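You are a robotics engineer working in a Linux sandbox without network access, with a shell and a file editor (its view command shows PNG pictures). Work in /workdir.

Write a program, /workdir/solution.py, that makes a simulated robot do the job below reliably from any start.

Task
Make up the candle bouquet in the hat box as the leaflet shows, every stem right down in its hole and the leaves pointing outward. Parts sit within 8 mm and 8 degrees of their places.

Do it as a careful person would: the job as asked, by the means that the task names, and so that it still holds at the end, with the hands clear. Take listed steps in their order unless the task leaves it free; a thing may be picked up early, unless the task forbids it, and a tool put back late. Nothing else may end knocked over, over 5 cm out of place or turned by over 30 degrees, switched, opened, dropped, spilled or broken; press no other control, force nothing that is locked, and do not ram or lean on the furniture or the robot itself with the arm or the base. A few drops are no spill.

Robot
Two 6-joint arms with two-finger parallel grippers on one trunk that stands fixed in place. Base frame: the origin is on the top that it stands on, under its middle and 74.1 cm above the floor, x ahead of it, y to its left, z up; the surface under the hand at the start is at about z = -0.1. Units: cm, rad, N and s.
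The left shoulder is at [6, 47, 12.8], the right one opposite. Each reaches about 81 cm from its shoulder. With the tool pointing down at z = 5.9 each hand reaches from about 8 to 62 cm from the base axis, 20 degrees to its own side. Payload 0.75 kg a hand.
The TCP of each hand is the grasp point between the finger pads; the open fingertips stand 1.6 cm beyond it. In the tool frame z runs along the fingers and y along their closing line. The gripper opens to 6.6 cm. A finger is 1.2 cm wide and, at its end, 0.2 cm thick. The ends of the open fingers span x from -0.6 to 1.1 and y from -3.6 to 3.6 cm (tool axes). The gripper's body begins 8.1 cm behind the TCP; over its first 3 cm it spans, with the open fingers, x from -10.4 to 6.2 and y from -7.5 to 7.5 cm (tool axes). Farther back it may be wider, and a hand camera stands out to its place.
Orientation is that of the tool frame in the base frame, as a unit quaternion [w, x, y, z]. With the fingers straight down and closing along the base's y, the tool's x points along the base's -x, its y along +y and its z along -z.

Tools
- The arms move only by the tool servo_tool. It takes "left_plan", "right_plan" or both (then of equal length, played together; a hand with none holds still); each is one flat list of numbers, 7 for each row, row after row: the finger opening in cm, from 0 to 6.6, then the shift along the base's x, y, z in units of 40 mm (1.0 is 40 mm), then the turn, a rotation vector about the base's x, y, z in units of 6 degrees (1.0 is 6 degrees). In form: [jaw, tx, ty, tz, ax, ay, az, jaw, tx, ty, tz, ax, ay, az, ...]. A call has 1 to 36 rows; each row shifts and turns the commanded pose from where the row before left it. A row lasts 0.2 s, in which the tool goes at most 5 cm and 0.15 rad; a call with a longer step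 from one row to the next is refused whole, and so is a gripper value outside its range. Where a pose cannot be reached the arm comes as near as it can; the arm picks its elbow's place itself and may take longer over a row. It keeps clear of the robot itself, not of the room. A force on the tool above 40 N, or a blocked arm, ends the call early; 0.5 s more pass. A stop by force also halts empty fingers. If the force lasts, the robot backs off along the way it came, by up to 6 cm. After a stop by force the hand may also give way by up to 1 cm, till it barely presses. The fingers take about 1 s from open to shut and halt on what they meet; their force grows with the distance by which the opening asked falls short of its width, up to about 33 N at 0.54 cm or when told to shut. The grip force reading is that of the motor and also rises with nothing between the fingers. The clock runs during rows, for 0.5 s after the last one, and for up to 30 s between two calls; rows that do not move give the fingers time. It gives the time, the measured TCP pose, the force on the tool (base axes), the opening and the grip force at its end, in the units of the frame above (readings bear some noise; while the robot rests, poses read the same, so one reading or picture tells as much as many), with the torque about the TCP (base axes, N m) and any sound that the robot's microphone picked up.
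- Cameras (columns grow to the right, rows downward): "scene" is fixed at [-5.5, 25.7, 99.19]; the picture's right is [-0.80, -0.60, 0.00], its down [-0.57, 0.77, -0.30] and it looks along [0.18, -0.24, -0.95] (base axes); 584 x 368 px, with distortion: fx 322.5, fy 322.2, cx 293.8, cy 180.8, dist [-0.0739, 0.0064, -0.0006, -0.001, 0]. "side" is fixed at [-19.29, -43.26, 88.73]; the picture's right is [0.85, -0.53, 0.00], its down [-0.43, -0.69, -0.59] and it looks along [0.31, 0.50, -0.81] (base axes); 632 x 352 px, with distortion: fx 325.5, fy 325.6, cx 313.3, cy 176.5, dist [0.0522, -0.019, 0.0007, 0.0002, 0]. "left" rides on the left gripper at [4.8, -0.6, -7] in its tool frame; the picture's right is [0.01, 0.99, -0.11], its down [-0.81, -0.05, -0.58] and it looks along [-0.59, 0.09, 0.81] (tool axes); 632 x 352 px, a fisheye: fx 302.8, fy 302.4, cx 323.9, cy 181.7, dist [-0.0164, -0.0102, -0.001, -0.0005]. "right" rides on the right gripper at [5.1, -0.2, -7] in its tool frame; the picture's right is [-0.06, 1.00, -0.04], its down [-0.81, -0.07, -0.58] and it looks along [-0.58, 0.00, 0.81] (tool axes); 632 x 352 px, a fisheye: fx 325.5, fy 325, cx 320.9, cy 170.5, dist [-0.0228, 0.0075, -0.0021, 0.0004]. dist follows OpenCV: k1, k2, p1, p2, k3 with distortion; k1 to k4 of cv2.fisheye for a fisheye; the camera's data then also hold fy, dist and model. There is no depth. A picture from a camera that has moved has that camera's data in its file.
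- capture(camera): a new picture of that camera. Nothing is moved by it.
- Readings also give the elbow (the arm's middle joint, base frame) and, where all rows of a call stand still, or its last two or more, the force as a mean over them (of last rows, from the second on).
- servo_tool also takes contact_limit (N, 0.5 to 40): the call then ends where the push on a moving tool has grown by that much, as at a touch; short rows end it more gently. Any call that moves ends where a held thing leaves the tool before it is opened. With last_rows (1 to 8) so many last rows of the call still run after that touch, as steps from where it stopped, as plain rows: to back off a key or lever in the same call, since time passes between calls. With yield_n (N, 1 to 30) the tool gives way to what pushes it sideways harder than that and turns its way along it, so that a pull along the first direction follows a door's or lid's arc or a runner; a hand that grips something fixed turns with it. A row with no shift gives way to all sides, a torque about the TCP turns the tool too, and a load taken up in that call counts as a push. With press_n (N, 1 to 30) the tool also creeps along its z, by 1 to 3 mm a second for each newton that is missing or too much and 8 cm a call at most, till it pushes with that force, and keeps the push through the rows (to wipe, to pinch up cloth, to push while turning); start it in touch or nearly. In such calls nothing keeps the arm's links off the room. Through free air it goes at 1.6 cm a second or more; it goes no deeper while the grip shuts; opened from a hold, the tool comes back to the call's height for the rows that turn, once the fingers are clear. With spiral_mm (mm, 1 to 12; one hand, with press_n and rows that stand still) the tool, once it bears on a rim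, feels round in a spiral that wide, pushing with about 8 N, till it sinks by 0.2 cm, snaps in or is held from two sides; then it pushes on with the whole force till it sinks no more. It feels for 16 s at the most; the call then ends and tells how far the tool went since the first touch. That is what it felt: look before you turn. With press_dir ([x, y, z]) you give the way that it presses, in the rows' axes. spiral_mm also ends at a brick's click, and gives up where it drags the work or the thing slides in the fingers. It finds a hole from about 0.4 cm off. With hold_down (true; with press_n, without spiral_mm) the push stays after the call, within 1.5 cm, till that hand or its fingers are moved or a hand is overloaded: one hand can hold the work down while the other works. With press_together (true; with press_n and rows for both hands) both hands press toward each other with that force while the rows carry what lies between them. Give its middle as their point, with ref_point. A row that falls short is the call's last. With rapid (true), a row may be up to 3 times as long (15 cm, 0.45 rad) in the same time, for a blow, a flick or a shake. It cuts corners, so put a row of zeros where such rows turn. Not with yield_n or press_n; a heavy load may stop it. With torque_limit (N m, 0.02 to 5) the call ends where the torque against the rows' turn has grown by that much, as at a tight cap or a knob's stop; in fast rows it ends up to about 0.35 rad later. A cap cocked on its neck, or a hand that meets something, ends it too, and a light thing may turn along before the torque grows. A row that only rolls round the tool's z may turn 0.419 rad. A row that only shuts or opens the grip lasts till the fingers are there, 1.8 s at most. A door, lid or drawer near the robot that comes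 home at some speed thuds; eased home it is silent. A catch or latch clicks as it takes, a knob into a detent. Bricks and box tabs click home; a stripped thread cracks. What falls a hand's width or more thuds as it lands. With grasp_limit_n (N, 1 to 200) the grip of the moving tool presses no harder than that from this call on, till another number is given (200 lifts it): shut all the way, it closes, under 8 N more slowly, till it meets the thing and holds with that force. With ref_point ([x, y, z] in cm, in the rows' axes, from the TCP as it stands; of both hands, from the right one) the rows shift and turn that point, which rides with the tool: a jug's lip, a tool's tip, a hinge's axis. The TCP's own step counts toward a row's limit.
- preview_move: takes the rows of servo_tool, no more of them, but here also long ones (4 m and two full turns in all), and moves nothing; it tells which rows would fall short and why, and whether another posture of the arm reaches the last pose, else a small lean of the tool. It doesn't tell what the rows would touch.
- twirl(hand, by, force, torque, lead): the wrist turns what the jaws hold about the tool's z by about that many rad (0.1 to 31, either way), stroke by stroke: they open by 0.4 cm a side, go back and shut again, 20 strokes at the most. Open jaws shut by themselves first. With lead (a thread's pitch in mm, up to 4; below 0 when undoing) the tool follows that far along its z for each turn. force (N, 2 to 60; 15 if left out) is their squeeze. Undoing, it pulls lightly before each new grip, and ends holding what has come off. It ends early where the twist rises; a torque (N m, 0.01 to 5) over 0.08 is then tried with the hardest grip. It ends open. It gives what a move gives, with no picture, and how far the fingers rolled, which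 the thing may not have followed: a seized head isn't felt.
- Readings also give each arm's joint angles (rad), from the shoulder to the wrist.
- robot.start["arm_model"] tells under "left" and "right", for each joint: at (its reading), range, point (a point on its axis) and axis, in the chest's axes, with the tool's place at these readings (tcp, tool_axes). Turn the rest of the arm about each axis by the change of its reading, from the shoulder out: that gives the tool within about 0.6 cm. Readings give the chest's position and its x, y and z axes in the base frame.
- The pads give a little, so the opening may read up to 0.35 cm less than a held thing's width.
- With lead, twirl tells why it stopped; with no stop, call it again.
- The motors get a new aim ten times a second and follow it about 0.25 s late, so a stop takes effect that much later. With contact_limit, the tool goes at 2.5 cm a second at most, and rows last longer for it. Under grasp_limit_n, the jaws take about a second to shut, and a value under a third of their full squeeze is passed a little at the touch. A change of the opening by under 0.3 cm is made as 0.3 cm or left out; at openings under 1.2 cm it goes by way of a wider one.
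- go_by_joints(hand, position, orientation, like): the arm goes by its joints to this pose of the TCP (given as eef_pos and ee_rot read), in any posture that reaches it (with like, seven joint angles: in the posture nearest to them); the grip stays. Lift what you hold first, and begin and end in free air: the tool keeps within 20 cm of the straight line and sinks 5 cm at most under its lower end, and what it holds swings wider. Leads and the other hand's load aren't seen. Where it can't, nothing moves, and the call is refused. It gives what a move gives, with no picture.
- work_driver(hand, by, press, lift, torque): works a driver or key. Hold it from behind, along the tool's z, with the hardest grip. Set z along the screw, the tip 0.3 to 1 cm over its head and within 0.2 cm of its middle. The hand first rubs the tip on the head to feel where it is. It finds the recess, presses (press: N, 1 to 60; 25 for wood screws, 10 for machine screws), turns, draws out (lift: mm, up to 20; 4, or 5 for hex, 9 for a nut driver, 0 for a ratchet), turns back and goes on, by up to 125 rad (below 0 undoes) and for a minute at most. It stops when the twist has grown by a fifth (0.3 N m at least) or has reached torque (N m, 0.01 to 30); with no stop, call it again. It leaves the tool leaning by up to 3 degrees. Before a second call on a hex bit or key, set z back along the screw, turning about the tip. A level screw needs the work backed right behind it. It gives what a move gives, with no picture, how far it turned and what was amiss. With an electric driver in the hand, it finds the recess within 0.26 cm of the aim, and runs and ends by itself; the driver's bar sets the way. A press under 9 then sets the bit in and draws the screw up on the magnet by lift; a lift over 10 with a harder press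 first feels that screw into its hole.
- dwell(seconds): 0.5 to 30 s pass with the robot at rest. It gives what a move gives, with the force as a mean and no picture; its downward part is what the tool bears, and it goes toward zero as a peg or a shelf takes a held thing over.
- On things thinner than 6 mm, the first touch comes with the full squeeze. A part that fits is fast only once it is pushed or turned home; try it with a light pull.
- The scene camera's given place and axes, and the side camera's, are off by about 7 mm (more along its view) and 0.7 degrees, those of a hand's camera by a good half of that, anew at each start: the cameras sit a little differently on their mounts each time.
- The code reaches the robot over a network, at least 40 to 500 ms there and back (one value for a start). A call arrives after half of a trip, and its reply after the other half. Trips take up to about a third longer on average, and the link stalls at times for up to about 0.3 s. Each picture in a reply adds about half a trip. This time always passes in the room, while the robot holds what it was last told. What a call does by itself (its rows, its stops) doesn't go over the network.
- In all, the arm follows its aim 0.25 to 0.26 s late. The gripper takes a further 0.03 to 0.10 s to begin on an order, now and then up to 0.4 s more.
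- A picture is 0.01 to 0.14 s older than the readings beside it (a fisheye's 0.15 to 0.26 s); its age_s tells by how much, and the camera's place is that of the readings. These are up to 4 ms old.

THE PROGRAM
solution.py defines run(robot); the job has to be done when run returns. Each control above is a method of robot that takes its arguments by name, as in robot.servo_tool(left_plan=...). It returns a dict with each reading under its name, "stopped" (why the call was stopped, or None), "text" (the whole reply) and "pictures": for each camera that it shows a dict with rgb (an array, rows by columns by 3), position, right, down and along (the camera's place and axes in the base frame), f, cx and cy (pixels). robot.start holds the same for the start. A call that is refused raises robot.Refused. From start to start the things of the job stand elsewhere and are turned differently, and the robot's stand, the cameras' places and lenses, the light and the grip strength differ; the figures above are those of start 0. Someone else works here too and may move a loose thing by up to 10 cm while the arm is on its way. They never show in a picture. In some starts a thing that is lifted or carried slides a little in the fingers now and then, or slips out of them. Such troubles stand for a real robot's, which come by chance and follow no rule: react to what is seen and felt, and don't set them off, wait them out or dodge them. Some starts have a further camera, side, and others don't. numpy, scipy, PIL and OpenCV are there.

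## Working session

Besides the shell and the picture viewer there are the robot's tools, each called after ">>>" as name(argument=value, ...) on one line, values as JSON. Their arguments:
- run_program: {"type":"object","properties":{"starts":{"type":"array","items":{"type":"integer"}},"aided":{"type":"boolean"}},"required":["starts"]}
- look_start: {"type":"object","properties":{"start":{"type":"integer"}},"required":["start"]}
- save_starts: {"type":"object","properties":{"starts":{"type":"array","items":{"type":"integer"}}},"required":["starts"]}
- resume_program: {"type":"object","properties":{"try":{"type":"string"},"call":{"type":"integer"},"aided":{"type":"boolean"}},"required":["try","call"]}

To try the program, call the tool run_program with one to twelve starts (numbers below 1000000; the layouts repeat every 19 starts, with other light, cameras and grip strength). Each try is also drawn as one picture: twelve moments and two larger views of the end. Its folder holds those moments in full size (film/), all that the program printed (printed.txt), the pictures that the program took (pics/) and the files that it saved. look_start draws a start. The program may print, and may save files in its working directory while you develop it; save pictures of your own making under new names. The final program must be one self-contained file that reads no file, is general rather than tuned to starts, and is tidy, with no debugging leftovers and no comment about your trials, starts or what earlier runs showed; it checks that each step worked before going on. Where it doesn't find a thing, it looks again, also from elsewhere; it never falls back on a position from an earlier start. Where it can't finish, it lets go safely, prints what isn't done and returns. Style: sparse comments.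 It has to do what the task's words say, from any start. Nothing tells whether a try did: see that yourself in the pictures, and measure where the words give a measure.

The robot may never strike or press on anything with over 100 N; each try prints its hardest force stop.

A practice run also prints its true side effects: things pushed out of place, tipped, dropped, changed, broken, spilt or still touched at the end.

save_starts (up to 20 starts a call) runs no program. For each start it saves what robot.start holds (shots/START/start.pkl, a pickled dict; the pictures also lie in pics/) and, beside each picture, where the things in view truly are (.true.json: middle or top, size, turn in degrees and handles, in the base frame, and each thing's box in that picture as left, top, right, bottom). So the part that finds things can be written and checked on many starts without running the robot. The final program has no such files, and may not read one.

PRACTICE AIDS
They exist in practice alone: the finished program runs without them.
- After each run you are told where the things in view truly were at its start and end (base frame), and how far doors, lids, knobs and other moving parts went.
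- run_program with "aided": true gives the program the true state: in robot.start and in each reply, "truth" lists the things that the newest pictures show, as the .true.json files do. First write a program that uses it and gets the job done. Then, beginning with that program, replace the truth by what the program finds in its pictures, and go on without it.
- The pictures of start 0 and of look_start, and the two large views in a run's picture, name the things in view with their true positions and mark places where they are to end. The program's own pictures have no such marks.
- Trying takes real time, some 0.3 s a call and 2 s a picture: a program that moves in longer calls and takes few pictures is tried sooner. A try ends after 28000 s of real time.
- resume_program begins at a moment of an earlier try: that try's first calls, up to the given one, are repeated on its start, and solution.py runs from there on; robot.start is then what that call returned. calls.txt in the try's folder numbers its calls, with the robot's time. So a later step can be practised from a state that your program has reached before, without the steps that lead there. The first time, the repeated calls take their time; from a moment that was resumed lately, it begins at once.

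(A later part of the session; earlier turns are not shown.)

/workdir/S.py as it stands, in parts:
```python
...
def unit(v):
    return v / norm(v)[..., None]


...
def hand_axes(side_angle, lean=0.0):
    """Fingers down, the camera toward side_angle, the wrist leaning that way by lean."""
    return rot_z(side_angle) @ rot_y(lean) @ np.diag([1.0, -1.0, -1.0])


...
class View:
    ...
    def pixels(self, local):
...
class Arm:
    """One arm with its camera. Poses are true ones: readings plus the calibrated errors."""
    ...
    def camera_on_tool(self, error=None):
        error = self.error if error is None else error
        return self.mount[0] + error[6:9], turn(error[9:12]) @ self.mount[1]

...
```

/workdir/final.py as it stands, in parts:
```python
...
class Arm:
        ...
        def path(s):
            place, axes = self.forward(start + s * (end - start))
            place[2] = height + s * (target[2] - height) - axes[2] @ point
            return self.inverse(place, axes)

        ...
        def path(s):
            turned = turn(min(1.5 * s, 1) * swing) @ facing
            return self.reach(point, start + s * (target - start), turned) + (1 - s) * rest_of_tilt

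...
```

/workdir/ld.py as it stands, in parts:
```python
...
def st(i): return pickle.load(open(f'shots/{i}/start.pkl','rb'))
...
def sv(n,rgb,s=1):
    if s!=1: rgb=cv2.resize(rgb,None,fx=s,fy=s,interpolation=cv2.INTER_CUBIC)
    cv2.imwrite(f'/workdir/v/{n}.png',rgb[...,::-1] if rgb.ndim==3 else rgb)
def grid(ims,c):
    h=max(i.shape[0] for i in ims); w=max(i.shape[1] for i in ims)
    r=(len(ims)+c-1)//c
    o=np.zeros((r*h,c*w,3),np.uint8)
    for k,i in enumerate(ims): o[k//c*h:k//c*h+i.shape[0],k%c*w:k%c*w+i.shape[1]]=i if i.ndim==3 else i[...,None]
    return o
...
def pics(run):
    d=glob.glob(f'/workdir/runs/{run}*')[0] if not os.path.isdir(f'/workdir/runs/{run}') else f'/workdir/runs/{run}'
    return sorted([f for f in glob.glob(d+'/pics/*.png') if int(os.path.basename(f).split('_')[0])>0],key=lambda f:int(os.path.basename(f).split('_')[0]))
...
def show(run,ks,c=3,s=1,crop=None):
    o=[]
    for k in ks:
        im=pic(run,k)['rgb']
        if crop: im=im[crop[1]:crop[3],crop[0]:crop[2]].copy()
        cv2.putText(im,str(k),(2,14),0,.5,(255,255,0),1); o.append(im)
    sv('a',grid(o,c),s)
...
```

```bash
cd /workdir; cat > t1.py <<'E'
from ld import *
run='030_start128266'
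ps=pics(run)
calls=[l.split() for l in open(f'runs/{run}/calls.txt')]
caps=[(int(c[0]),float(c[1])) for c in calls if c[-1]=='capture']
print(len(ps),len(caps))
for k,(p,c) in enumerate(zip(ps,caps)):
    if 490<c[1]<800: print(k,os.path.basename(p),c,end='; ')
E
python t1.py; python -c "
from ld import *
import cv2
o=[cv2.imread(f'runs/030_start128266/film/{n}.png')[...,::-1] for n in ['00_0s','06_438s','07_670s','08_788s']]
print(o[0].shape)
sv('a',grid([i[100:360,220:480] for i in o],2),2)
"
```

```text
182 182
73 274_right.png (234, 493.2); 74 278_right.png (238, 499.2); 75 283_right.png (243, 506.4); 76 288_right.png (247, 514.4); 77 291_right.png (250, 519.4); 78 300_right.png (259, 532.6); 79 304_right.png (263, 540.8); 80 308_right.png (266, 546.2); 81 311_right.png (269, 551.7); 82 314_right.png (272, 556.9); 83 319_right.png (277, 564.4); 84 324_right.png (281, 572.6); 85 327_right.png (284, 577.9); 86 330_right.png (287, 583.2); 87 333_right.png (290, 588.2); 88 336_right.png (293, 593.2); 89 340_right.png (297, 601.3); 90 344_right.png (300, 606.8); 91 347_right.png (303, 612.1); 92 350_right.png (306, 617.2); 93 356_right.png (312, 625.8); 94 360_right.png (316, 634.0); 95 364_right.png (319, 639.2); 96 373_right.png (328, 652.0); 97 378_right.png (333, 660.7); 98 383_right.png (338, 668.5); 99 389_right.png (343, 677.4); 100 395_right.png (349, 686.2); 101 406_right.png (359, 712.4); 102 410_right.png (363, 718.5); 103 415_right.png (368, 725.6); 104 419_right.png (372, 738.2); 105 422_right.png (375, 743.3); 106 430_right.png (382, 753.8); 107 433_right.png (385, 758.7); 108 436_right.png (388, 765.9); 109 440_right.png (392, 771.9); 110 443_right.png (395, 776.5); 111 447_right.png (399, 786.5); 112 451_right.png (402, 791.1); (400, 640, 3)
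```

View /workdir/v/a.png

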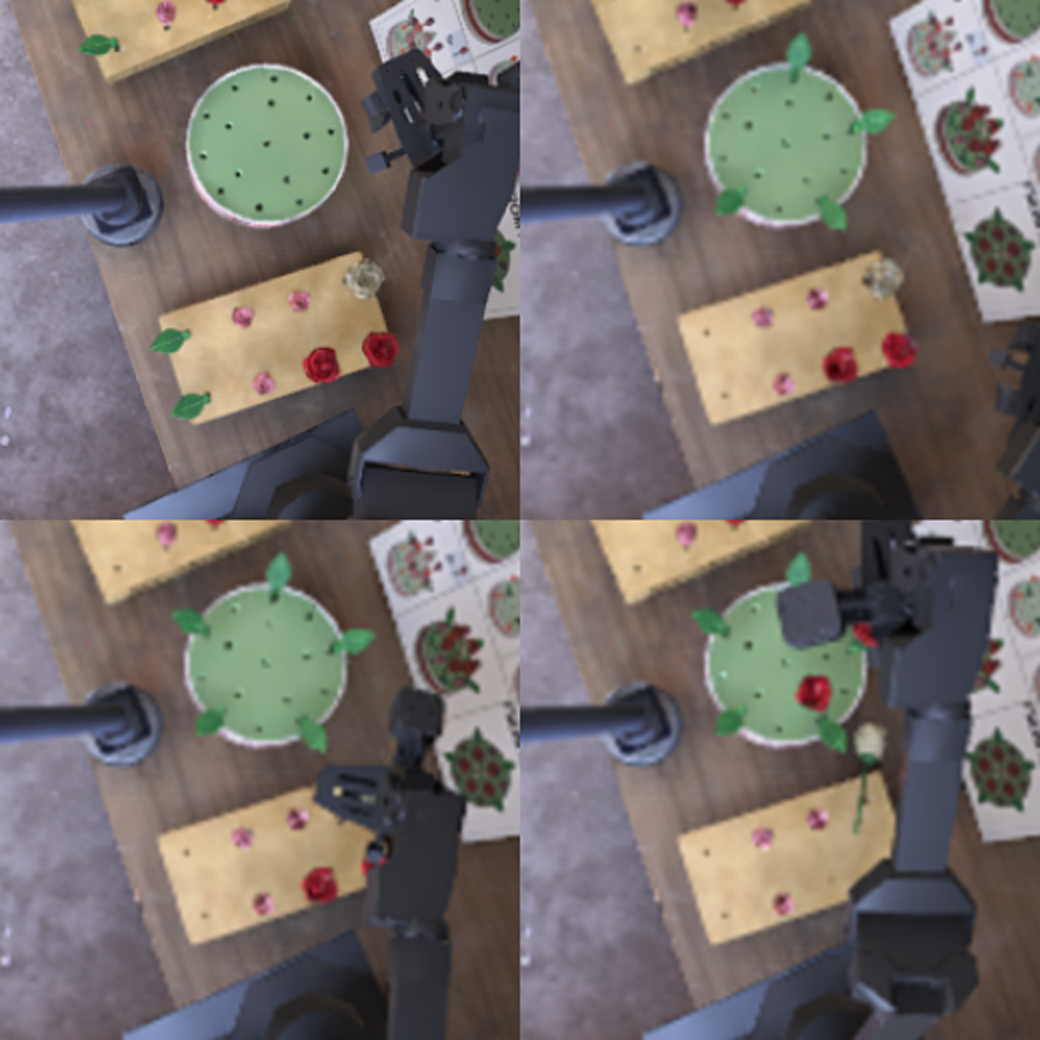

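```bash
cd /workdir; python -c "
from ld import *
show('030_start128266',[74,75,76,77,78,79,80,81,82,83,84,85],3,0.85)
"; cat src/b_box.py | sed -n 120,298p
```

```text
    grid = plane_grid(near, 24, 20, 0.08)
    pixels = view.project(grid)
    smooth = blur(view.rgb, 0.7)
    light = smooth[..., 0]
    wood = light * is_wood(smooth) * view.clear
    core = ring_mean(sample(light, pixels), 0, 3.5)
    steep = unit(grid - view.place)[..., 2] < -0.6
    likely = (core < 0.75 * ring_mean(sample(wood, pixels), 7, 9)) & view.shows(pixels) & steep
    spokes = level(bearing(grid[likely] - view.place)[:, None] + np.linspace(70, 290, 9) * DEG)
    around = sample(wood, view.project(grid[likely][:, None] + 0.65 * spokes)).min(1, initial=255)
    dark = np.zeros_like(core)
    dark[likely] = 1 - core[likely] / (around + 1)
    radii = np.arange(0.01, 0.7, 0.02)
    found = []
    for middle in grid[(dark > 0.35) & (dark == cv2.dilate(dark, np.ones((17, 17))))]:
        spokes = level(bearing(middle - view.place) + np.linspace(70, 290, 15) * DEG)
        circle = np.c_[spokes[:, :2], np.ones(len(spokes))]
        for _ in range(3):
            profile = sample(light, view.project(middle + radii[:, None, None] * spokes))
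            floor = np.median(profile[:10])
            inside = ramp(profile, np.maximum(profile[-3:].mean(0), floor + 1), floor)
            edge = 0.02 * ramp(inside, 0.3, 0.7).sum(0)
            fit = np.linalg.lstsq(circle, edge, rcond=None)[0]
            middle = middle + (*fit[:2], 0)
        if 0.25 < fit[2] < 0.46 and np.std(circle @ fit - edge) < 0.035:
            found.append(view.project(middle))
    return np.array(found).reshape(-1, 2)


# ---------------------------------------------------------------- stems in pictures

def blade_points(out, across):
    """Points of a leaf's blade from its stem's tip; across is -1 and 1 at the edges."""
    out, across = np.meshgrid(out, across)
    half = np.interp(out, (0.4, 1.0, 1.7, 2.4, 3.2, 4.0, 4.6),
                     (0.3, 0.9, 1.35, 1.45, 1.15, 0.55, 0.1))
    return np.stack([out, across * half, 6.26 + 0.595 * out], -1).reshape(-1, 3)


def blade_direction(view, tip, near=0.0, within=np.pi):
    """The way that an upright leaf's blade points, and how well it fits (up to 1)."""
    green = greenness(blur(view.rgb, 0.8))
    angles = near + np.arange(-within, within, 0.5 * DEG)
    turns = np.array([rot_z(angle).T for angle in angles])
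    out = np.linspace(1.2, 4.4, 17)
    inside, outside = (-0.9, -0.7, -0.4, 0.4, 0.7, 0.9), (-1.6, -1.3, -1.1, 1.1, 1.3, 1.6)
    score = 0
    for across, sign in ((inside, 1), (outside, -1)):
        pixels = view.project(tip + blade_points(out, across) @ turns)
        shown = view.shows(pixels)
        score += sign * ((sample(green, pixels) - 0.4) * shown).sum(1) / (shown.sum(1) + 10)
    return angles[score.argmax()], score.max()


def rib_direction(view, tip, near):
    """The way that a leaf's pale midrib points, however the leaf leans in its hole."""
    light = np.log(view.rgb.sum(2) + 30)
    ridge = ramp(blur(light, 0.9) - blur(light, 2.5), 0, 0.1)
    angles = near + np.arange(-12, 12.1, 0.5) * DEG
    leans = np.linspace(-0.4, 0.4, 41)[:, None, None] * (0, 1, 0)
    ribs = blade_points(np.linspace(1.1, 4.0, 40), 0) + leans
    return max(angles, key=lambda angle:
               sample(ridge, view.project(tip + ribs @ rot_z(angle).T)).mean(1).max())


def leaf_stance(view, bottom, outward):
    """How far a leaf stands above its hole's bottom and is turned from outward, and the fit."""
    fits = [(rise, *blade_direction(view, bottom + rise * UP, outward, 60 * DEG))
            for rise in np.arange(-0.3, 2.6, 0.1)]
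    rise, blade, fit = max(fits, key=lambda found: found[2])
    return max(rise + 0.1, 0), rib_direction(view, bottom + rise * UP, blade) - outward, fit


def presence(views, kind, tip):
    """How well the pictures show an upright stem of this kind at tip (up to 1)."""
    height, radius = max(kind.head, key=lambda ring: ring[1])
    scores = []
    for view in views:
        pixels = view.project(plane_grid(tip + height * UP, radius / 2, radius / 2, radius / 8))
        shown = view.shows(pixels)
        if shown.mean() > 0.7 and kind is LEAF:
            scores.append(blade_direction(view, tip)[1])
        elif shown.mean() > 0.7:
            scores.append(petal_likeness(kind, sample(blur(view.rgb, 1.0), pixels[shown])).mean())
    return np.median(scores) if scores else 0.0


def head_points(kind, tip):
    """Points on the top of a held stem's head and on its camera's side, in the tool frame."""
    heights, radii = np.array([*kind.head, kind.crown]).T
    height = np.linspace(kind.grip_height - 1, heights[-1], 36)[:, None, None]
    side = 0.95 * np.interp(height, heights, radii) * level(np.linspace(-1, 1, 21)) + height * UP
    top = plane_grid(heights[-1] * UP, 0.8 * radii[-1], 0.8 * radii[-1], radii[-1] / 14)
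    up = unit(kind.grip_point - tip)
    across = unit(np.cross(up, (1, 0, 0)))
    return tip + np.vstack([*side, *top]) @ np.array([np.cross(across, up), across, up])


def follow_head(before, after, kind, tip):
    """The tip of a held stem after any slide along it, and whether its head clearly shows that."""
    points, grip = head_points(kind, tip), np.array(kind.grip_point)
    up = unit(grip - tip)

    @functools.cache
    def texture(view, sigma):
        if kind is LEAF:
            return ramp(greenness(blur(view.rgb, sigma)), 0.05, 0.6)
        light = np.log(view.rgb.sum(2) + 30)
        return np.tanh((blur(light, sigma) - blur(light, 3 * sigma)) / 0.06)

    def pattern(view, points, sigma):
        values = sample(texture(view, sigma), view.project(view.tool[0] + points @ view.tool[1].T))
        return unit(values - values.mean() + 1e-9)

    def fit(motion, sigma):
        moved = (points - grip) @ rot_y(motion[3] / 3).T + grip + motion[:3]
        return pattern(before, points, sigma) @ pattern(after, moved, sigma)

    def cost(motion, sigma):
        return motion ** 2 @ (0.5, 0.5, 0.02, 0.5) - fit(motion, sigma)

    rough = min((np.r_[slide * up + (x, 0, 0), 0]
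                 for slide in np.arange(-0.8, 2.6, 0.1) for x in np.arange(-0.5, 0.6, 0.1)),
                key=lambda motion: cost(motion, 2.0))
    motion = minimize(cost, rough, (1.2,), "Nelder-Mead",
                      options={"initial_simplex": rough + 0.06 * np.eye(5, 4), "xatol": 0.002}).x
    best, unmoved = fit(motion, 1.2), fit(np.zeros(4), 1.2)
    log('   head', (motion[:3] @ up) * up, motion, best, unmoved, int(best > 0.9 or kind is not LEAF and best > max(unmoved + 0.2, 0.35)))
    if best > 0.9 or kind is not LEAF and best > max(unmoved + 0.2, 0.35):
        tip = tip + (motion[:3] @ up) * up
    return tip, best > (0.9 if kind is LEAF else 0.5)


def find_tip(view, kind, expected, reach=2.4):
    """The held stem's tip in the tool frame, or None. It is sought so many radii to each side."""
    place, axes = view.tool
    grip = np.array(kind.grip_point)
    length, along = norm(expected - grip), unit(expected - grip)

    def pixel(point):
        return view.project(place + point @ axes.T)

    head = [expected - height * along + (radius + 0.2, 0, 0) for height, radius in kind.head]
    base, aim = pixel(grip), pixel(expected)
    rows = np.arange(pixel(np.array(head))[:, 1].min(), 1, -0.5)
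    share = (rows - base[1]) / (aim[1] - base[1])
    halves = [norm(pixel(point + (0, STEM_RADIUS, 0)) - pixel(point)) for point in (grip, expected)]
    half = np.interp(share, (0, 1), halves)
    aside = np.arange(-reach, reach + 0.01, 0.12)[:, None] * halves[1]
    columns = base[0] + (aim[0] - base[0] + aside) * share
    red, green, blue = cv2.split(blur(view.rgb, 0.8) + 10)

    def darkness(image):
        """For each line from the head and each row, how much darker it is than both its sides."""
        at = [sample(image, np.dstack(np.broadcast_arrays(columns + k * half, rows)))
              for k in (-1.7, -0.55, 0.55, 1.7)]
        return np.minimum(at[0] - at[1], at[3] - at[2])

    # Colour shows the stem against any ground, but fades toward the tip, which mirrors the foam.
    coloured = np.maximum(*(darkness(weight * np.log(red + blue) - np.log(green))
                            for weight in (1.0, 1.6)))
    plain = darkness(np.log(red + blue))
    runs = np.cumsum(np.sqrt(np.clip(coloured, 0, 1)) - 0.22, 1)
    line = runs.max(1).argmax()
    profile = np.maximum(coloured[line], plain[line])
    end = np.cumsum(np.clip(profile, 0, 0.14) - 0.07).argmax()
    if end < 8:
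        log('   tip none')
        return find_tip(view, kind, expected, 3 * reach) if reach < 3 else None
    last = slice(end - 8, end + 1)
    end += np.cumsum(profile[last] - 0.45 * profile[last].max()).argmax() - 8
    crisp = profile[max(end - 8, 0):end + 1].mean() - profile[end + 4:end + 12].sum() / 8
    found = np.array([columns[line, end], rows[end] + 0.25 * half[end]])
    if (rows[end] < 4 or crisp < 0.2) and aim[1] < found[1]:
        found = base + (found - base) * (aim[1] - base[1]) / (found[1] - base[1])
    ray, eye = view.rays(found) @ axes, (view.place - place) @ axes - grip
    distance = np.sqrt(max((eye @ ray) ** 2 - eye @ eye + length ** 2, 0)) - eye @ ray
    log('   tip', crisp, grip + eye + distance * ray - expected, found)
    return grip + eye + distance * ray
```

View /workdir/v/a.png

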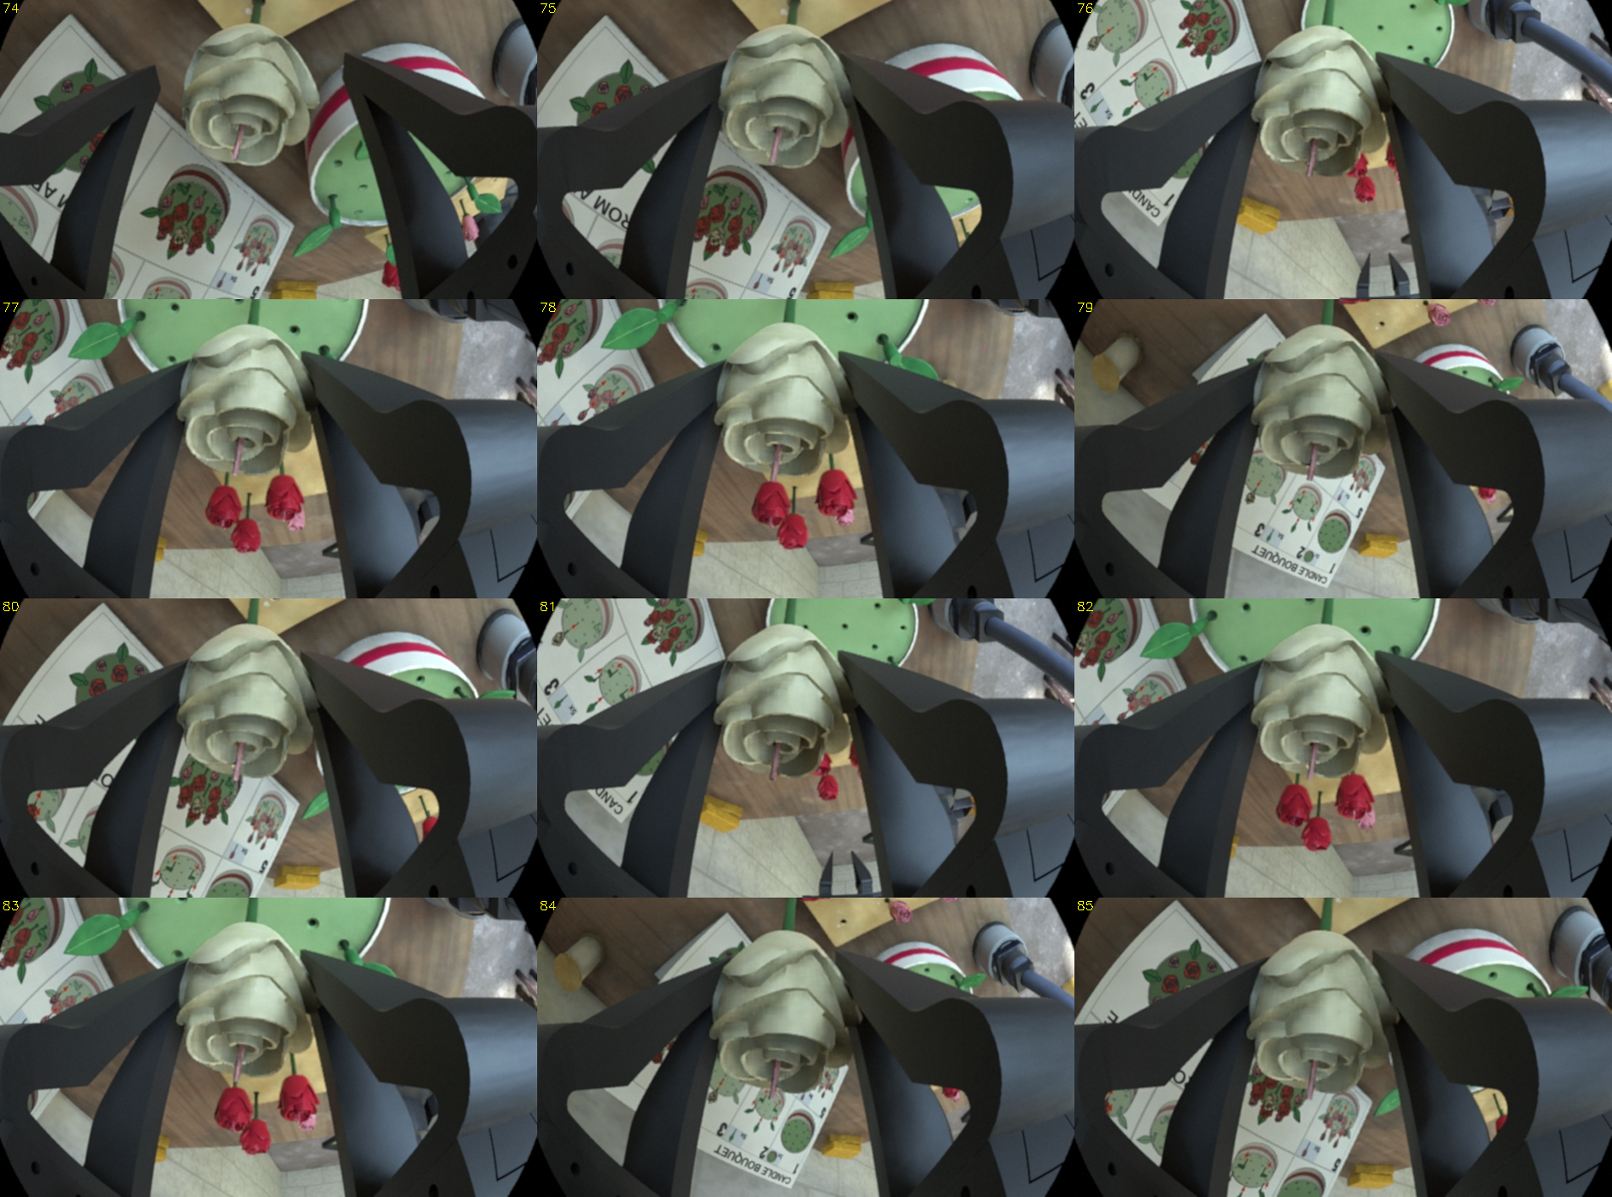

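```bash
cd /workdir; sed -n 1,232p src/a_core.py; cat mk.sh fin.sh; cat src/dev.py
```

```text
"""Make up the candle bouquet: leaves, white rose, red roses, then buds.

Each arm first calibrates itself and its camera on the holes of the hat box and of its rack.
Lengths are in cm and angles in rad.
"""
import contextlib
import functools
import itertools
from dataclasses import dataclass

import cv2
import numpy as np
from scipy.optimize import brentq, least_squares, linear_sum_assignment, minimize
from scipy.spatial.transform import Rotation

UP = np.array([0.0, 0.0, 1.0])
DEG = np.pi / 180

UPPER_ARM, FOREARM, HAND = np.array([5.955, 0.0, 30.0]), 30.0, 19.98
SHOULDER_BACK, ELBOW_STRAIGHT, WRIST_BENT, ROLL_END = -0.45, 0.6, 2.1, 2.93
OPEN = 6.6
FINGERTIPS = np.array([0.33, 0.0, 1.6])
TRUNK = np.array([(0, 0, 3, 5.6), (0, 0, 7, 5), (0, 0, 10, 3.8)]
                 + [(3.8 - 0.38 * z, 0, z, 2.6) for z in range(13, 40, 2)])

BOX_HEIGHT, BOX_DEPTH = 6.1, 3.4
RIM_RADIUS, RIM_HEIGHT = 9.95, 0.7
FOAM_TINT = -0.2
RACK_HEIGHT, RACK_DEPTH = 3.6, 3.0
STEM_RADIUS = 0.22
CEILING = 19.0  # above every flower
SQUEEZE = 25


@dataclass(frozen=True)
class Kind:
    """A kind of stem. Heights count from its tip."""
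    name: str
    head: tuple  # (height, radius) from the bottom up
    crown: tuple  # (height, radius) of the head's top face
    top: float
    grip_height: float
    grip_point: tuple  # where that height lies in the tool frame
    grip_width: float
    lean: float  # the hand's lean at which its camera sees the tip best


LEAF = Kind("leaf", ((5.3, 0.47), (6.0, 0.47), (6.5, 0.47)), (7.0, 0.45), 9.1,
            5.5, (0.25, 0, 1.6), 0.95, 16 * DEG)
WHITE = Kind("white rose", ((10.0, 1.2), (11.4, 1.75), (12.8, 2.05)), (13.7, 1.1), 15.0,
             12.7, (0.33, 0, 0.7), 3.75, 6 * DEG)
RED = Kind("red rose", ((7.5, 1.3), (9.0, 1.75), (10.6, 2.1)), (11.4, 1.1), 13.0,
           10.4, (0.33, 0, 0.7), 3.8, 6 * DEG)
BUD = Kind("bud", ((6.0, 0.7), (7.2, 1.1), (8.4, 1.25), (9.6, 1.15)), (9.9, 0.65), 10.8,
           8.4, (0.33, 0, 0.7), 2.2, 8 * DEG)
ORDER = LEAF, WHITE, RED, BUD

BOX_HOLES = np.r_[0, [radius * np.exp(1j * (first + 72 * k) * DEG)
                      for radius, first in ((5.2, 0), (8.3, 0), (8.1, 36)) for k in range(5)]]
HOLE_KINDS = [WHITE] + 5 * [RED] + 5 * [LEAF] + 5 * [BUD]
RACK_HOLES = np.array([complex(x, y) for x in (-10.5, -3.5, 3.5, 10.5) for y in (-4, 4)])


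class Trouble(Exception):
    """A step did not go as planned."""


class Slipped(Exception):
    """The held stem has left the fingers."""


# ---------------------------------------------------------------- geometry

def rot_y(a):
    c, s = np.cos(a), np.sin(a)
    return np.array([[c, 0, s], [0, 1, 0], [-s, 0, c]])


def rot_z(a):
    c, s = np.cos(a), np.sin(a)
    return np.array([[c, -s, 0], [s, c, 0], [0, 0, 1]])


def turn(vector):
    return cv2.Rodrigues(np.array(vector, float))[0]


def turn_vector(rotation):
    return Rotation.from_matrix(rotation).as_rotvec()


def wrap(angle, period=2 * np.pi):
    return (angle + period / 2) % period - period / 2


def norm(v):
    return np.linalg.norm(v, axis=-1)


def unit(v):
    return v / norm(v)[..., None]


def bearing(v):
    return np.arctan2(v[..., 1], v[..., 0])


def level(angle):
    return np.stack([np.cos(angle), np.sin(angle), np.zeros_like(angle)], -1)


def hand_axes(side_angle, lean=0.0):
    """Fingers down, the camera toward side_angle, the wrist leaning that way by lean."""
    return rot_z(side_angle) @ rot_y(lean) @ np.diag([1.0, -1.0, -1.0])


# ---------------------------------------------------------------- pictures

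class View:
    """A picture with its camera."""

    def __init__(self, picture):
        self.rgb = np.asarray(picture["rgb"], np.float32)
        self.place = np.array(picture["position"], float)
        axes = np.array([picture["right"], picture["down"], picture["along"]], float).T
        self.axes = Rotation.from_matrix(axes).as_matrix()
        self.focal = np.array([picture["f"], picture.get("fy", picture["f"])])
        self.middle = np.array([picture["cx"], picture["cy"]])
        self.dist = np.array(picture.get("dist", np.zeros(5)), float)
        self.fisheye = picture.get("model") == "fisheye"
        self.clear = np.ones(self.rgb.shape[:2], np.float32)
        self.reading = self.tool = None

    def pixels(self, local):
        d = self.dist
        if self.fisheye:
            r = np.hypot(local[..., 0], local[..., 1]) + 1e-12
            t = np.arctan2(r, local[..., 2])
            t2 = np.minimum(t * t, 1.7)
            bent = t * (1 + t2 * (d[0] + t2 * (d[1] + t2 * (d[2] + t2 * d[3]))))
            flat = local[..., :2] * (bent / r)[..., None]
        else:
            x, y = local[..., 0] / local[..., 2], local[..., 1] / local[..., 2]
            r2 = x * x + y * y
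            k = 1 + r2 * (d[0] + r2 * (d[1] + r2 * d[4]))
            flat = np.stack([x * k + 2 * d[2] * x * y + d[3] * (r2 + 2 * x * x),
                             y * k + d[2] * (r2 + 2 * y * y) + 2 * d[3] * x * y], -1)
        return flat * self.focal + self.middle

    def project(self, points):
        return self.pixels((points - self.place) @ self.axes)

    def rays(self, pixels):
        flat = (np.asarray(pixels, float) - self.middle) / self.focal
        for _ in range(8):
            r = norm(flat)[..., None] + 1e-12
            local = np.concatenate([flat, r / np.tan(r) if self.fisheye else np.ones_like(r)], -1)
            flat = flat + (pixels - self.pixels(local)) / self.focal
        return unit(local) @ self.axes.T

    def at_height(self, pixels, z):
        rays = self.rays(pixels)
        return self.place + rays * ((z - self.place[2]) / rays[..., 2])[..., None]

    def shows(self, pixels):
        return sample(self.clear, pixels) > 0.99


def sample(image, pixels):
    """Bilinear values at pixels of any shape, zero outside the image."""
    flat = np.asarray(pixels, np.float32).reshape(-1, 2)
    count = len(flat)
    grid = np.zeros((count // 256 + 1, 256, 2), np.float32)
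    grid.reshape(-1, 2)[:count] = flat
    values = cv2.remap(image, grid, None, cv2.INTER_LINEAR).reshape(-1, *image.shape[2:])
    return values[:count].reshape(np.shape(pixels)[:-1] + image.shape[2:])


def plane_grid(middle, half_x, half_y, step):
    x, y = np.meshgrid(np.arange(-half_x, half_x + 1e-6, step),
                       np.arange(-half_y, half_y + 1e-6, step), indexing="ij")
    return middle + np.stack([x, y, np.zeros_like(x)], -1)


def blur(image, sigma):
    return cv2.GaussianBlur(np.asarray(image, np.float32), (0, 0), sigma)


def ring_mean(image, inner, outer):
    n = int(np.ceil(outer))
    r = np.hypot(*np.mgrid[-n:n + 1, -n:n + 1])
    kernel = ((r >= inner) & (r <= outer)).astype(np.float32)
    return cv2.filter2D(np.asarray(image, np.float32), -1, kernel / kernel.sum())


def peak(score):
    return np.unravel_index(np.argmax(score), score.shape)


def ramp(x, zero, one):
    return np.clip((x - zero) / (one - zero), 0, 1)


def tints(rgb):
    """Log ratios of red and of blue to green."""
    log = np.log(rgb + 6)
    return log[..., 0] - log[..., 1], log[..., 2] - log[..., 1]


def foam_likeness(rgb):
    red, blue = tints(rgb)
    return (ramp(red, -0.02, -0.18) * ramp(red, -0.62, -0.48) * ramp(blue, 0.02, -0.04)
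            * ramp(blue, -0.6, -0.45) * ramp(rgb[..., 1], 60, 85))


def is_wood(rgb):
    red, blue = tints(rgb)
    return (red > -0.08) & (red < 0.5) & (blue < 0.04) & (red > blue + 0.08)


def greenness(rgb):
    return ramp(np.maximum(*tints(rgb)), -0.02, -0.5)


def petal_likeness(kind, rgb):
    red, blue = tints(rgb)
    scarlet = ramp(np.minimum(red, red - blue), 0.45, 0.8)
    if kind is RED:
        return scarlet
    if kind is BUD:
        return ramp(red + blue, 0.05, 0.45) * (1 - scarlet)
    return 0.6 * ramp(red, -0.2, -0.08) * ramp(red, 0.35, 0.2)
cd /workdir && cat src/a_core.py src/b_box.py src/c_arm.py src/d_plan.py src/e_job.py $1 src/dev.py > solution.py && cp solution.py S.py && python -c "import S"
cd /workdir && cat src/a_core.py src/b_box.py src/c_arm.py src/d_plan.py src/e_job.py | grep -v '^ *\(log\|keep\|check\)(' > final.py && python -c "import final" && cp final.py solution.py


# ================================================================ development harness
import pickle as _pickle, traceback as _tb, time as _time
np.set_printoptions(suppress=True, precision=2, linewidth=200)
_LOG = {'calls': [], 'views': [], 'txt': [], 'obj': [], 'np': 0}
def log(*a):
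    _LOG['txt'].append('[%d p%d] ' % (len(_LOG['calls']), _LOG.get('np', 0) - 1) + ' '.join(str(round(float(x), 2)) if isinstance(x, (float, np.floating)) else str(x) for x in a))
def keep(tag, *a):
    import copy
    _LOG['obj'].append((tag, _LOG.get('np', 0) - 1, copy.deepcopy(a)))
class _Rec:
    def __init__(s, robot): s.r = robot; s.start = robot.start; s.Refused = robot.Refused; s.truth = robot.start.get('truth'); s.keys = set(robot.start)
    def __getattr__(s, name):
        def f(**k):
            r = getattr(s.r, name)(**k)
            d = {a: b for a, b in r.items() if a not in ('pictures', 'text')}
            d['pictures'] = {c: {a: b for a, b in p.items() if a != 'rgb'} for c, p in r['pictures'].items()}
            _LOG['np'] = _LOG.get('np', 0) + len(r['pictures'])
            _LOG['calls'].append((name, k, d))
            if r.get('truth'): s.truth = r['truth']
            odd = {a: b for a, b in r.items() if a not in s.keys and 'allow a turn' not in a and a not in ('taken', 'stops so far') and 'so far' not in a and 'mean force' not in a}
            if (odd or r['stopped']) and name != 'preview_move': log('ODD', odd, r['stopped'])
            return r
        return f
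_look = Arm.look
def _look2(self):
    v = _look(self)
    _LOG['views'].append((_LOG['np'] - 1, self.side, v.place, v.axes, v.tool, self.width, v.reading, self.error.copy()))
    return v
Arm.look = _look2
_run = run
def run(robot):
    t = _time.time(); c = _time.process_time()
    _LOG['start'] = {a: b for a, b in robot.start.items()}
    try:
        _run(_Rec(robot))
    except Exception:
        log(_tb.format_exc()); print(_tb.format_exc()[-100:])
    log('real', _time.time() - t, 'cpu', _time.process_time() - c)
    if not getattr(robot, '__dict__', {}).get('offline'):
        _pickle.dump(_LOG, open('log.pkl', 'wb')); open('log.txt', 'w').write('\n'.join(_LOG['txt']) + '\n')

def check(robot, arm, move):
    T = getattr(robot, 'truth', None)
    if not T or move.stem.kind is WHITE: return
    b = [t for t in T if t['name'] == 'hat box'] or [t for t in robot.start['truth'] if t['name'] == 'hat box']; b = b[0]
    yaw = arm.box.pose[3] + wrap((b['yaw'] + 90) * DEG - arm.box.pose[3], 72 * DEG)
    h = arm.box.holes((*b['centre'], yaw))[move.hole]; a = yaw + np.angle(BOX_HOLES[move.hole])
    if move.stem.kind is LEAF: h = h + 2.05 * level(a)
    t = min([t for t in T if t['name'] != 'hat box'], key=lambda t: norm(np.array(t['centre'])[:2] - h[:2]))
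    log('   TRUE', t['name'], np.array(t['centre'])[:2] - h[:2], 'foot', t['foot_top_z'][0] - b['foot_top_z'][0], 'tilt', t['tilt'], 'yaw', wrap(t['yaw'] * DEG - a) / DEG if move.stem.kind is LEAF else '', 'box', b['centre'], b['yaw'])

def _trouble(self, *a):
    Exception.__init__(self, *a); log('RETRY', *a)
Trouble.__init__ = _trouble
```

```bash
cd /workdir; python -c "
from ld import *
show('030_start128266',list(range(86,104)),6,1.0,crop=(170,0,420,220))
"; cp solution.py old/solution_030_final.py
```

```text
(no output)
```

View /workdir/v/a.png

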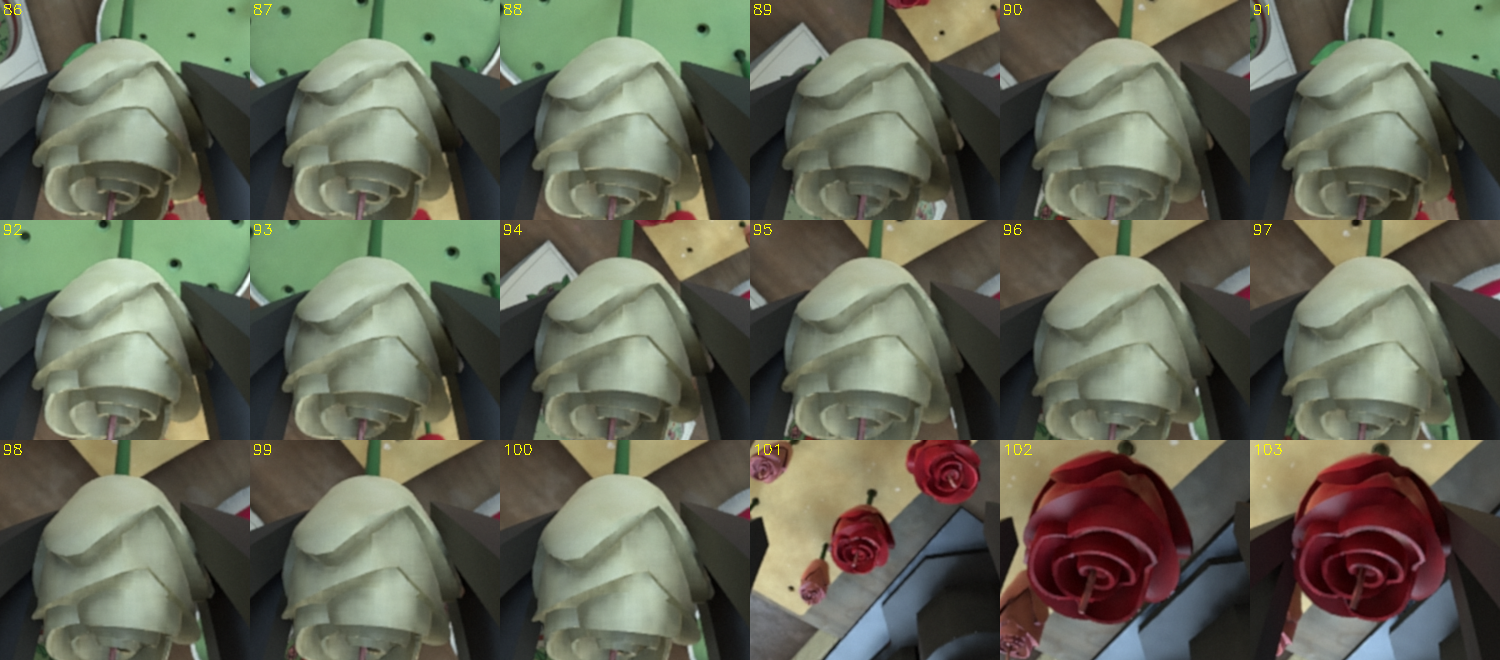

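```bash
cd /workdir; sh mk.sh; for d in runs/029_* runs/025_* runs/024_*; do echo -n "$d "; grep -A25 "MOVE white" $d/log.txt | grep -E "MOVE white|   tip |depth" | head -3 | sed 's/^\[[0-9]* p[0-9]*\] *//' | tr '\n' '|' | cut -c1-200; echo; done
```

```text
runs/029_start3992 MOVE white rose right slot 7 hole 0 cost 0.99 [   8. -135. -135.]|tip 0.29 [ 0.04 -0.06 -0.01] [293.98   3.83]|depth 2.71 False|

runs/029_start3993 MOVE white rose right slot 7 hole 0 cost 0.0 [   6. -120. -105.]|tip 0.29 [-0.02 -0.03  0.  ] [336.04  47.72]|depth 3.36 False|

runs/029_start3994 MOVE white rose right slot 7 hole 0 cost 0.0 [   6. -120. -105.]|tip 0.34 [ 0.08 -0.06 -0.01] [308.53  54.69]|depth 3.19 False|

runs/029_start3998 MOVE white rose right slot 7 hole 0 cost 0.0 [   6. -120.  -75.]|tip 0.48 [ 0.17 -0.06 -0.02] [339.45  43.6 ]|depth 3.28 False|

runs/029_start4002 MOVE white rose right slot 7 hole 0 cost 1.11 [   8. -120. -105.]|tip 0.28 [ 0.23 -0.04 -0.03] [304.56  41.37]|depth 3.21 False|

runs/029_start4003 MOVE white rose right slot 7 hole 0 cost 0.03 [   6. -135. -105.]|tip 0.43 [-0.06 -0.05  0.  ] [316.47  46.78]|depth 3.15 False|

runs/029_start4005 MOVE white rose right slot 7 hole 0 cost 1.35 [   8. -135. -120.]|tip 0.29 [-0.03 -0.01  0.  ] [322.94  17.05]|

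runs/029_start4007 MOVE white rose right slot 7 hole 0 cost 0.0 [   6. -120.  -90.]|tip 0.39 [-0.06 -0.03  0.  ] [307.9   39.64]|

runs/029_start4009 MOVE white rose left slot 4 hole 0 cost 0.19 [  6. 120. 105.]|tip 0.35 [-0.07  0.    0.01] [303.41  34.44]|depth 3.33 False|

runs/029_start4012 MOVE white rose right slot 7 hole 0 cost 0.0 [   6. -120. -105.]|tip 0.38 [ 0.04 -0.02 -0.  ] [297.31  30.06]|depth 3.24 False|

runs/029_start4015 MOVE white rose right slot 7 hole 0 cost 0.0 [   6. -120. -120.]|tip 0.39 [ 0.05 -0.02 -0.  ] [322.74  45.52]|depth 2.87 False|

runs/029_start4019 MOVE white rose right slot 7 hole 0 cost 0.0 [   6. -135. -120.]|tip 0.31 [ 0.01  0.   -0.  ] [345.71  48.71]|depth 3.17 False|

runs/025_start1998 MOVE white rose right slot 7 hole 0 cost 0.0 [   6. -105. -105.]|tip 0.36 [ 0.03 -0.05 -0.  ] [292.65  61.45]|depth 3.32 False|

runs/025_start2008 MOVE white rose right slot 7 hole 0 cost 0.04 [   6. -135. -105.]|tip 0.34 [ 0.   -0.03 -0.  ] [310.36  -3.15]|depth 3.2 False|

runs/025_start3004 MOVE white rose right slot 7 hole 0 cost 0.95 [   8. -135. -135.]|tip 0.39 [ 0.03 -0.05 -0.  ] [310.87  25.42]|depth 3.3 False|

runs/025_start3005 MOVE white rose right slot 7 hole 0 cost 0.0 [   6. -120. -105.]|tip 0.34 [-0.14 -0.06  0.02] [295.24  25.75]|depth 3.6 False|

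runs/025_start3006 MOVE white rose right slot 7 hole 0 cost 0.0 [   6. -120. -105.]|tip 0.35 [-0.04 -0.05  0.  ] [308.51  43.48]|depth 3.34 False|

runs/025_start3010 MOVE white rose right slot 7 hole 0 cost 0.0 [   6. -120.  -75.]|tip 0.32 [-0.05 -0.02  0.01] [321.59  41.52]|depth 3.27 False|

runs/025_start3011 MOVE white rose right slot 7 hole 0 cost 0.0 [   6. -120.  -90.]|tip 0.38 [-0.09 -0.03  0.01] [311.78  48.52]|depth 3.57 False|

runs/025_start3014 MOVE white rose right slot 7 hole 0 cost 1.14 [   8. -120. -105.]|tip 0.38 [-0.    0.02 -0.  ] [344.72  -5.82]|depth 3.33 False|

runs/025_start3015 MOVE white rose right slot 7 hole 0 cost 0.03 [   6. -135. -105.]|tip 0.3 [ 0.02 -0.02 -0.  ] [294.94  24.2 ]|depth 2.85 False|

runs/025_start3017 MOVE white rose right slot 7 hole 0 cost 1.29 [   8. -135. -120.]|tip 0.34 [ 1.3   0.06 -0.26] [337.6    4.34]|tip 0.4 [ 1.47  0.07 -0.3 ] [337.54   2.26]|

runs/025_start3019 MOVE white rose right slot 7 hole 0 cost 0.0 [   6. -120.  -90.]|tip 0.28 [-0.24  0.01  0.02] [341.66  28.02]|depth 3.37 False|

runs/025_start3024 MOVE white rose right slot 7 hole 0 cost 0.0 [   6. -120. -105.]|tip 0.46 [-0.13 -0.05  0.01] [313.24  29.63]|depth 3.38 False|

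runs/024_start1009 MOVE white rose right slot 7 hole 0 cost 1.01 [   8. -135. -135.]|tip 0.37 [ 0.19  0.02 -0.03] [319.19  45.91]|depth 3.38 False|

runs/024_start1997 MOVE white rose right slot 7 hole 0 cost 1.01 [   8. -135. -135.]|tip 0.4 [ 0.19  0.01 -0.02] [316.97  38.26]|depth 3.37 False|

runs/024_start1998 MOVE white rose right slot 7 hole 0 cost 0.0 [   6. -120. -105.]|tip 0.33 [ 0.02 -0.03 -0.  ] [292.06  60.88]|depth 3.32 False|

runs/024_start1999 MOVE white rose right slot 7 hole 0 cost 0.0 [   6. -120. -105.]|tip 0.26 [ 0.05  0.03 -0.  ] [325.49  60.73]|depth 2.81 False|

runs/024_start2003 MOVE white rose right slot 7 hole 0 cost 0.0 [   6. -120.  -75.]|tip 0.37 [ 0.02  0.   -0.  ] [307.22   2.01]|depth 3.37 False|

runs/024_start2005 MOVE white rose right slot 7 hole 0 cost 0.0 [   6. -135. -120.]|tip 0.44 [ 0.18 -0.04 -0.02] [307.3   58.26]|depth 3.33 False|

runs/024_start2006 MOVE white rose right slot 7 hole 0 cost 0.09 [   6. -135. -120.]|tip 0.26 [-0.14  0.03  0.01] [331.13  30.1 ]|depth 2.27 False|

runs/024_start2007 MOVE white rose right slot 7 hole 0 cost 1.14 [   8. -120. -105.]|tip 0.38 [ 0.1  -0.   -0.01] [318.35  45.23]|depth 3.14 False|

runs/024_start2008 MOVE white rose right slot 7 hole 0 cost 0.04 [   6. -135. -105.]|tip 0.38 [ 0.01 -0.06 -0.  ] [312.46  -3.41]|depth 3.16 False|

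runs/024_start2009 MOVE white rose right slot 7 hole 0 cost 0.0 [   6. -120. -120.]|tip 0.31 [ 0.09 -0.06 -0.01] [305.56  66.35]|depth 3.4 False|

runs/024_start2011 MOVE white rose right slot 7 hole 0 cost 0.01 [   6. -120.  -90.]|tip 0.43 [-0.03 -0.    0.  ] [348.62  54.87]|depth 3.23 False|

runs/024_start2013 MOVE white rose left slot 4 hole 0 cost 0.08 [  6. 105. 105.]|tip 0.36 [ 0.01 -0.02 -0.  ] [319.54  44.76]|depth 3.37 False|
```

>>> run_program(starts=[128266])

```text
start 128266: the program ran to its end; ended at 1143 s after 592 calls; force stops 0; side effects: none; picture: runs/031_start128266/film.png
truly, at the start (base frame, cm): hat box middle [19.9, -1.0, 2.8], turned -103.0 degrees; wax leaf middle [5.6, 26.6, 4.4], turned 180.0 degrees; wax leaf middle [5.6, 18.6, 4.4], turned 180.0 degrees; wax leaf middle [12.6, 26.6, 4.4], turned 180.0 degrees; wax leaf middle [-0.8, -18.2, 4.4], turned 174.0 degrees; wax leaf middle [-1.7, -26.1, 4.4], turned 175.0 degrees; stem rosebud middle [14.8, 18.7, 5.4], turned 82.0 degrees; stem rosebud middle [21.7, 26.5, 5.4], turned 143.0 degrees; stem rosebud middle [8.2, -19.1, 5.4], turned -170.0 degrees; stem rosebud middle [7.3, -27.1, 5.4], turned -117.0 degrees; stem rosebud middle [15.1, -20.0, 5.4], turned -64.0 degrees; stem rose middle [21.6, 18.6, 6.5], turned 90.0 degrees; stem rose middle [28.8, 26.6, 6.5], turned 143.0 degrees; stem rose middle [28.6, 18.6, 6.5], turned -165.0 degrees; stem rose middle [14.2, -27.8, 6.5], turned -135.0 degrees; stem rose middle [21.2, -28.8, 6.5], turned -64.0 degrees
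truly, at the end (base frame, cm): hat box middle [19.8, -1.0, 2.8], turned -103.0 degrees; wax leaf middle [25.3, 7.9, 6.6], turned 57.0 degrees; wax leaf middle [10.2, -5.0, 6.6], turned -158.0 degrees; wax leaf middle [13.0, 6.9, 6.6], turned 131.0 degrees; wax leaf middle [20.6, -11.4, 6.6], turned -88.0 degrees; wax leaf middle [30.0, -3.3, 6.6], turned -12.0 degrees; stem rosebud middle [19.0, 7.0, 7.6], turned 73.0 degrees; stem rosebud middle [27.3, 2.2, 7.6], turned 39.0 degrees; stem rosebud middle [12.0, 0.8, 7.6], turned 91.0 degrees; stem rosebud middle [25.0, -7.1, 7.6], turned 170.0 degrees; stem rosebud middle [15.6, -7.8, 7.6], turned -75.0 degrees; stem rose middle [16.3, 3.0, 8.7], turned 86.0 degrees; stem rose middle [14.9, -3.0, 8.7], turned -142.0 degrees; stem rose middle [22.6, 3.3, 8.7], turned 120.0 degrees; stem rose middle [20.2, -6.0, 8.7], turned 101.0 degrees; stem rose middle [24.9, -2.0, 8.7], turned 4.0 degrees
Every stem is in its hole.
```

```bash
cd /workdir; grep -A60 "MOVE white" runs/031_start128266/log.txt | cut -c1-160 | awk '/MOVE red/{exit} {print}'; cat > t2.py <<'E'
import S,glob,json,numpy as np,pickle
from ld import *
np.set_printoptions(suppress=True,precision=1,linewidth=200)
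class R: pass
rows=[]
for i in list(range(0,39))+list(range(100,160)):
    r=R(); r.start=st(i)
    for side in ('left','right'):
        a=S.Arm(r,side); o,f=a.camera_on_tool()
        row=[]
        for kind in (S.WHITE,S.RED,S.BUD):
          for lean in (0,4,8,14):
            ax=S.hand_axes(0,lean*S.DEG)
            tip=np.array(kind.grip_point)+(-kind.grip_height*S.UP)@ax
            along=S.unit(tip-kind.grip_point)
            head=np.array([tip-h*along+(rad,0,0) for h,rad in kind.head])
            row+= [a.lens.pixels((tip-o)@f)[1]]
          row+=[a.lens.pixels((head-o)@f)[:,1].min()]
        rows.append(row)
rows=np.array(rows)
print(np.percentile(rows,[0,2,10,50,90,100],axis=0))
print(np.percentile(rows[:,4:5]-rows[:,:4],[0,2,10,50,90,100],axis=0))
print(np.percentile(rows[:,9:10]-rows[:,5:9],[0,2,10,50,90,100],axis=0))
E
python t2.py
```

```text
[228 p71] MOVE white rose right slot 7 hole 0 cost 0.0 [   6. -120.  -90.]
[232 p72]    there 0.6
[232 p72]    track 2 [5 7] [0.07 0.04] 0.1
[236 p73]    track 0 []  0.0
[236 p73]       settle [0.1  0.02 0.08] 0.37
[237 p73]       settle [0.1  0.13 0.19] 0.19
[238 p73]       settle [-0.06  0.08  0.13] 0.23
[239 p73]    width 3.72
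[241 p74]    pull [ 0.1 -0.1 -4.5]
[244 p75]    track 3 [13  4  0] [-0.02  0.19] 0.21
[244 p75]    rim 0.45 0.2
[247 p76]    head [-0.04 -0.   -0.38] [ 0.    0.01 -0.39 -0.01] 0.75 0.02 1
[247 p76]    track 1 [3] [-0.05 -0.07] 0.08
[247 p76]    tip 0.46 [ 0.   -0.04  0.  ] [304.07  -7.53]
[248 p76]       settle [ 0.15 -0.04 -0.39] 0.26
[249 p76]       settle [-0.01  0.05 -0.08] 0.2
[250 p76]    in 0.6 [ 0.12  0.07 -0.5 ] [-0.2  1.2  2.5]
[251 p76]    in 1.2 [ 0.07 -0.   -1.31] [0.7 1.9 2.8]
[252 p76]    in 2.0 [ 0.06  0.03 -2.21] [0.  0.8 2.8]
[253 p76]    in 3.4 [ 0.14  0.2  -3.33] [ 1.3  3.3 14.4]
[254 p77]    head [-0.01 -0.   -0.14] [ 0.05  0.01 -0.15  0.06] 0.89 0.69 0
[254 p77]    depth 3.33 False
[257 p78]    stands 0.6
[[  7.9  -5.7 -19.3 -39.5  16.   16.2   3.8  -8.6 -27.2  10.2  25.3  14.1   3.  -13.6  35.8]
 [ 22.9   9.6  -3.5 -23.1  31.8  31.2  19.1   7.  -10.9  26.4  40.3  29.4  18.6   2.5  50.4]
 [ 33.1  20.4   7.2 -12.5  44.   41.5  29.8  18.    0.3  38.6  50.6  40.2  29.6  13.8  63. ]
 [ 57.6  45.1  32.2  12.2  69.5  66.2  54.7  42.5  25.   63.9  74.9  64.7  54.4  38.8  88.5]
 [ 78.2  66.2  53.9  34.9  93.2  86.7  75.6  64.3  47.2  87.8  96.   86.1  75.9  60.6 111.2]
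 [ 94.3  81.7  69.   50.1 115.6 103.9  92.4  80.9  63.8 109.9 114.2 104.   93.8  78.6 134. ]]
[[ 3.6 16.6 29.2 47.6]
 [ 5.1 18.1 30.6 49.5]
 [ 7.4 20.  32.7 51.8]
 [12.6 25.3 38.3 57.3]
 [19.4 32.2 45.1 64.5]
 [22.5 35.5 48.6 68.1]]
[[-9.6  2.6 14.5 31.8]
 [-7.6  3.9 15.7 32.9]
 [-6.   5.9 17.4 34.8]
 [-1.5 10.2 21.9 39.4]
 [ 4.3 15.9 27.5 45.1]
 [ 6.6 18.5 30.3 48. ]]
```

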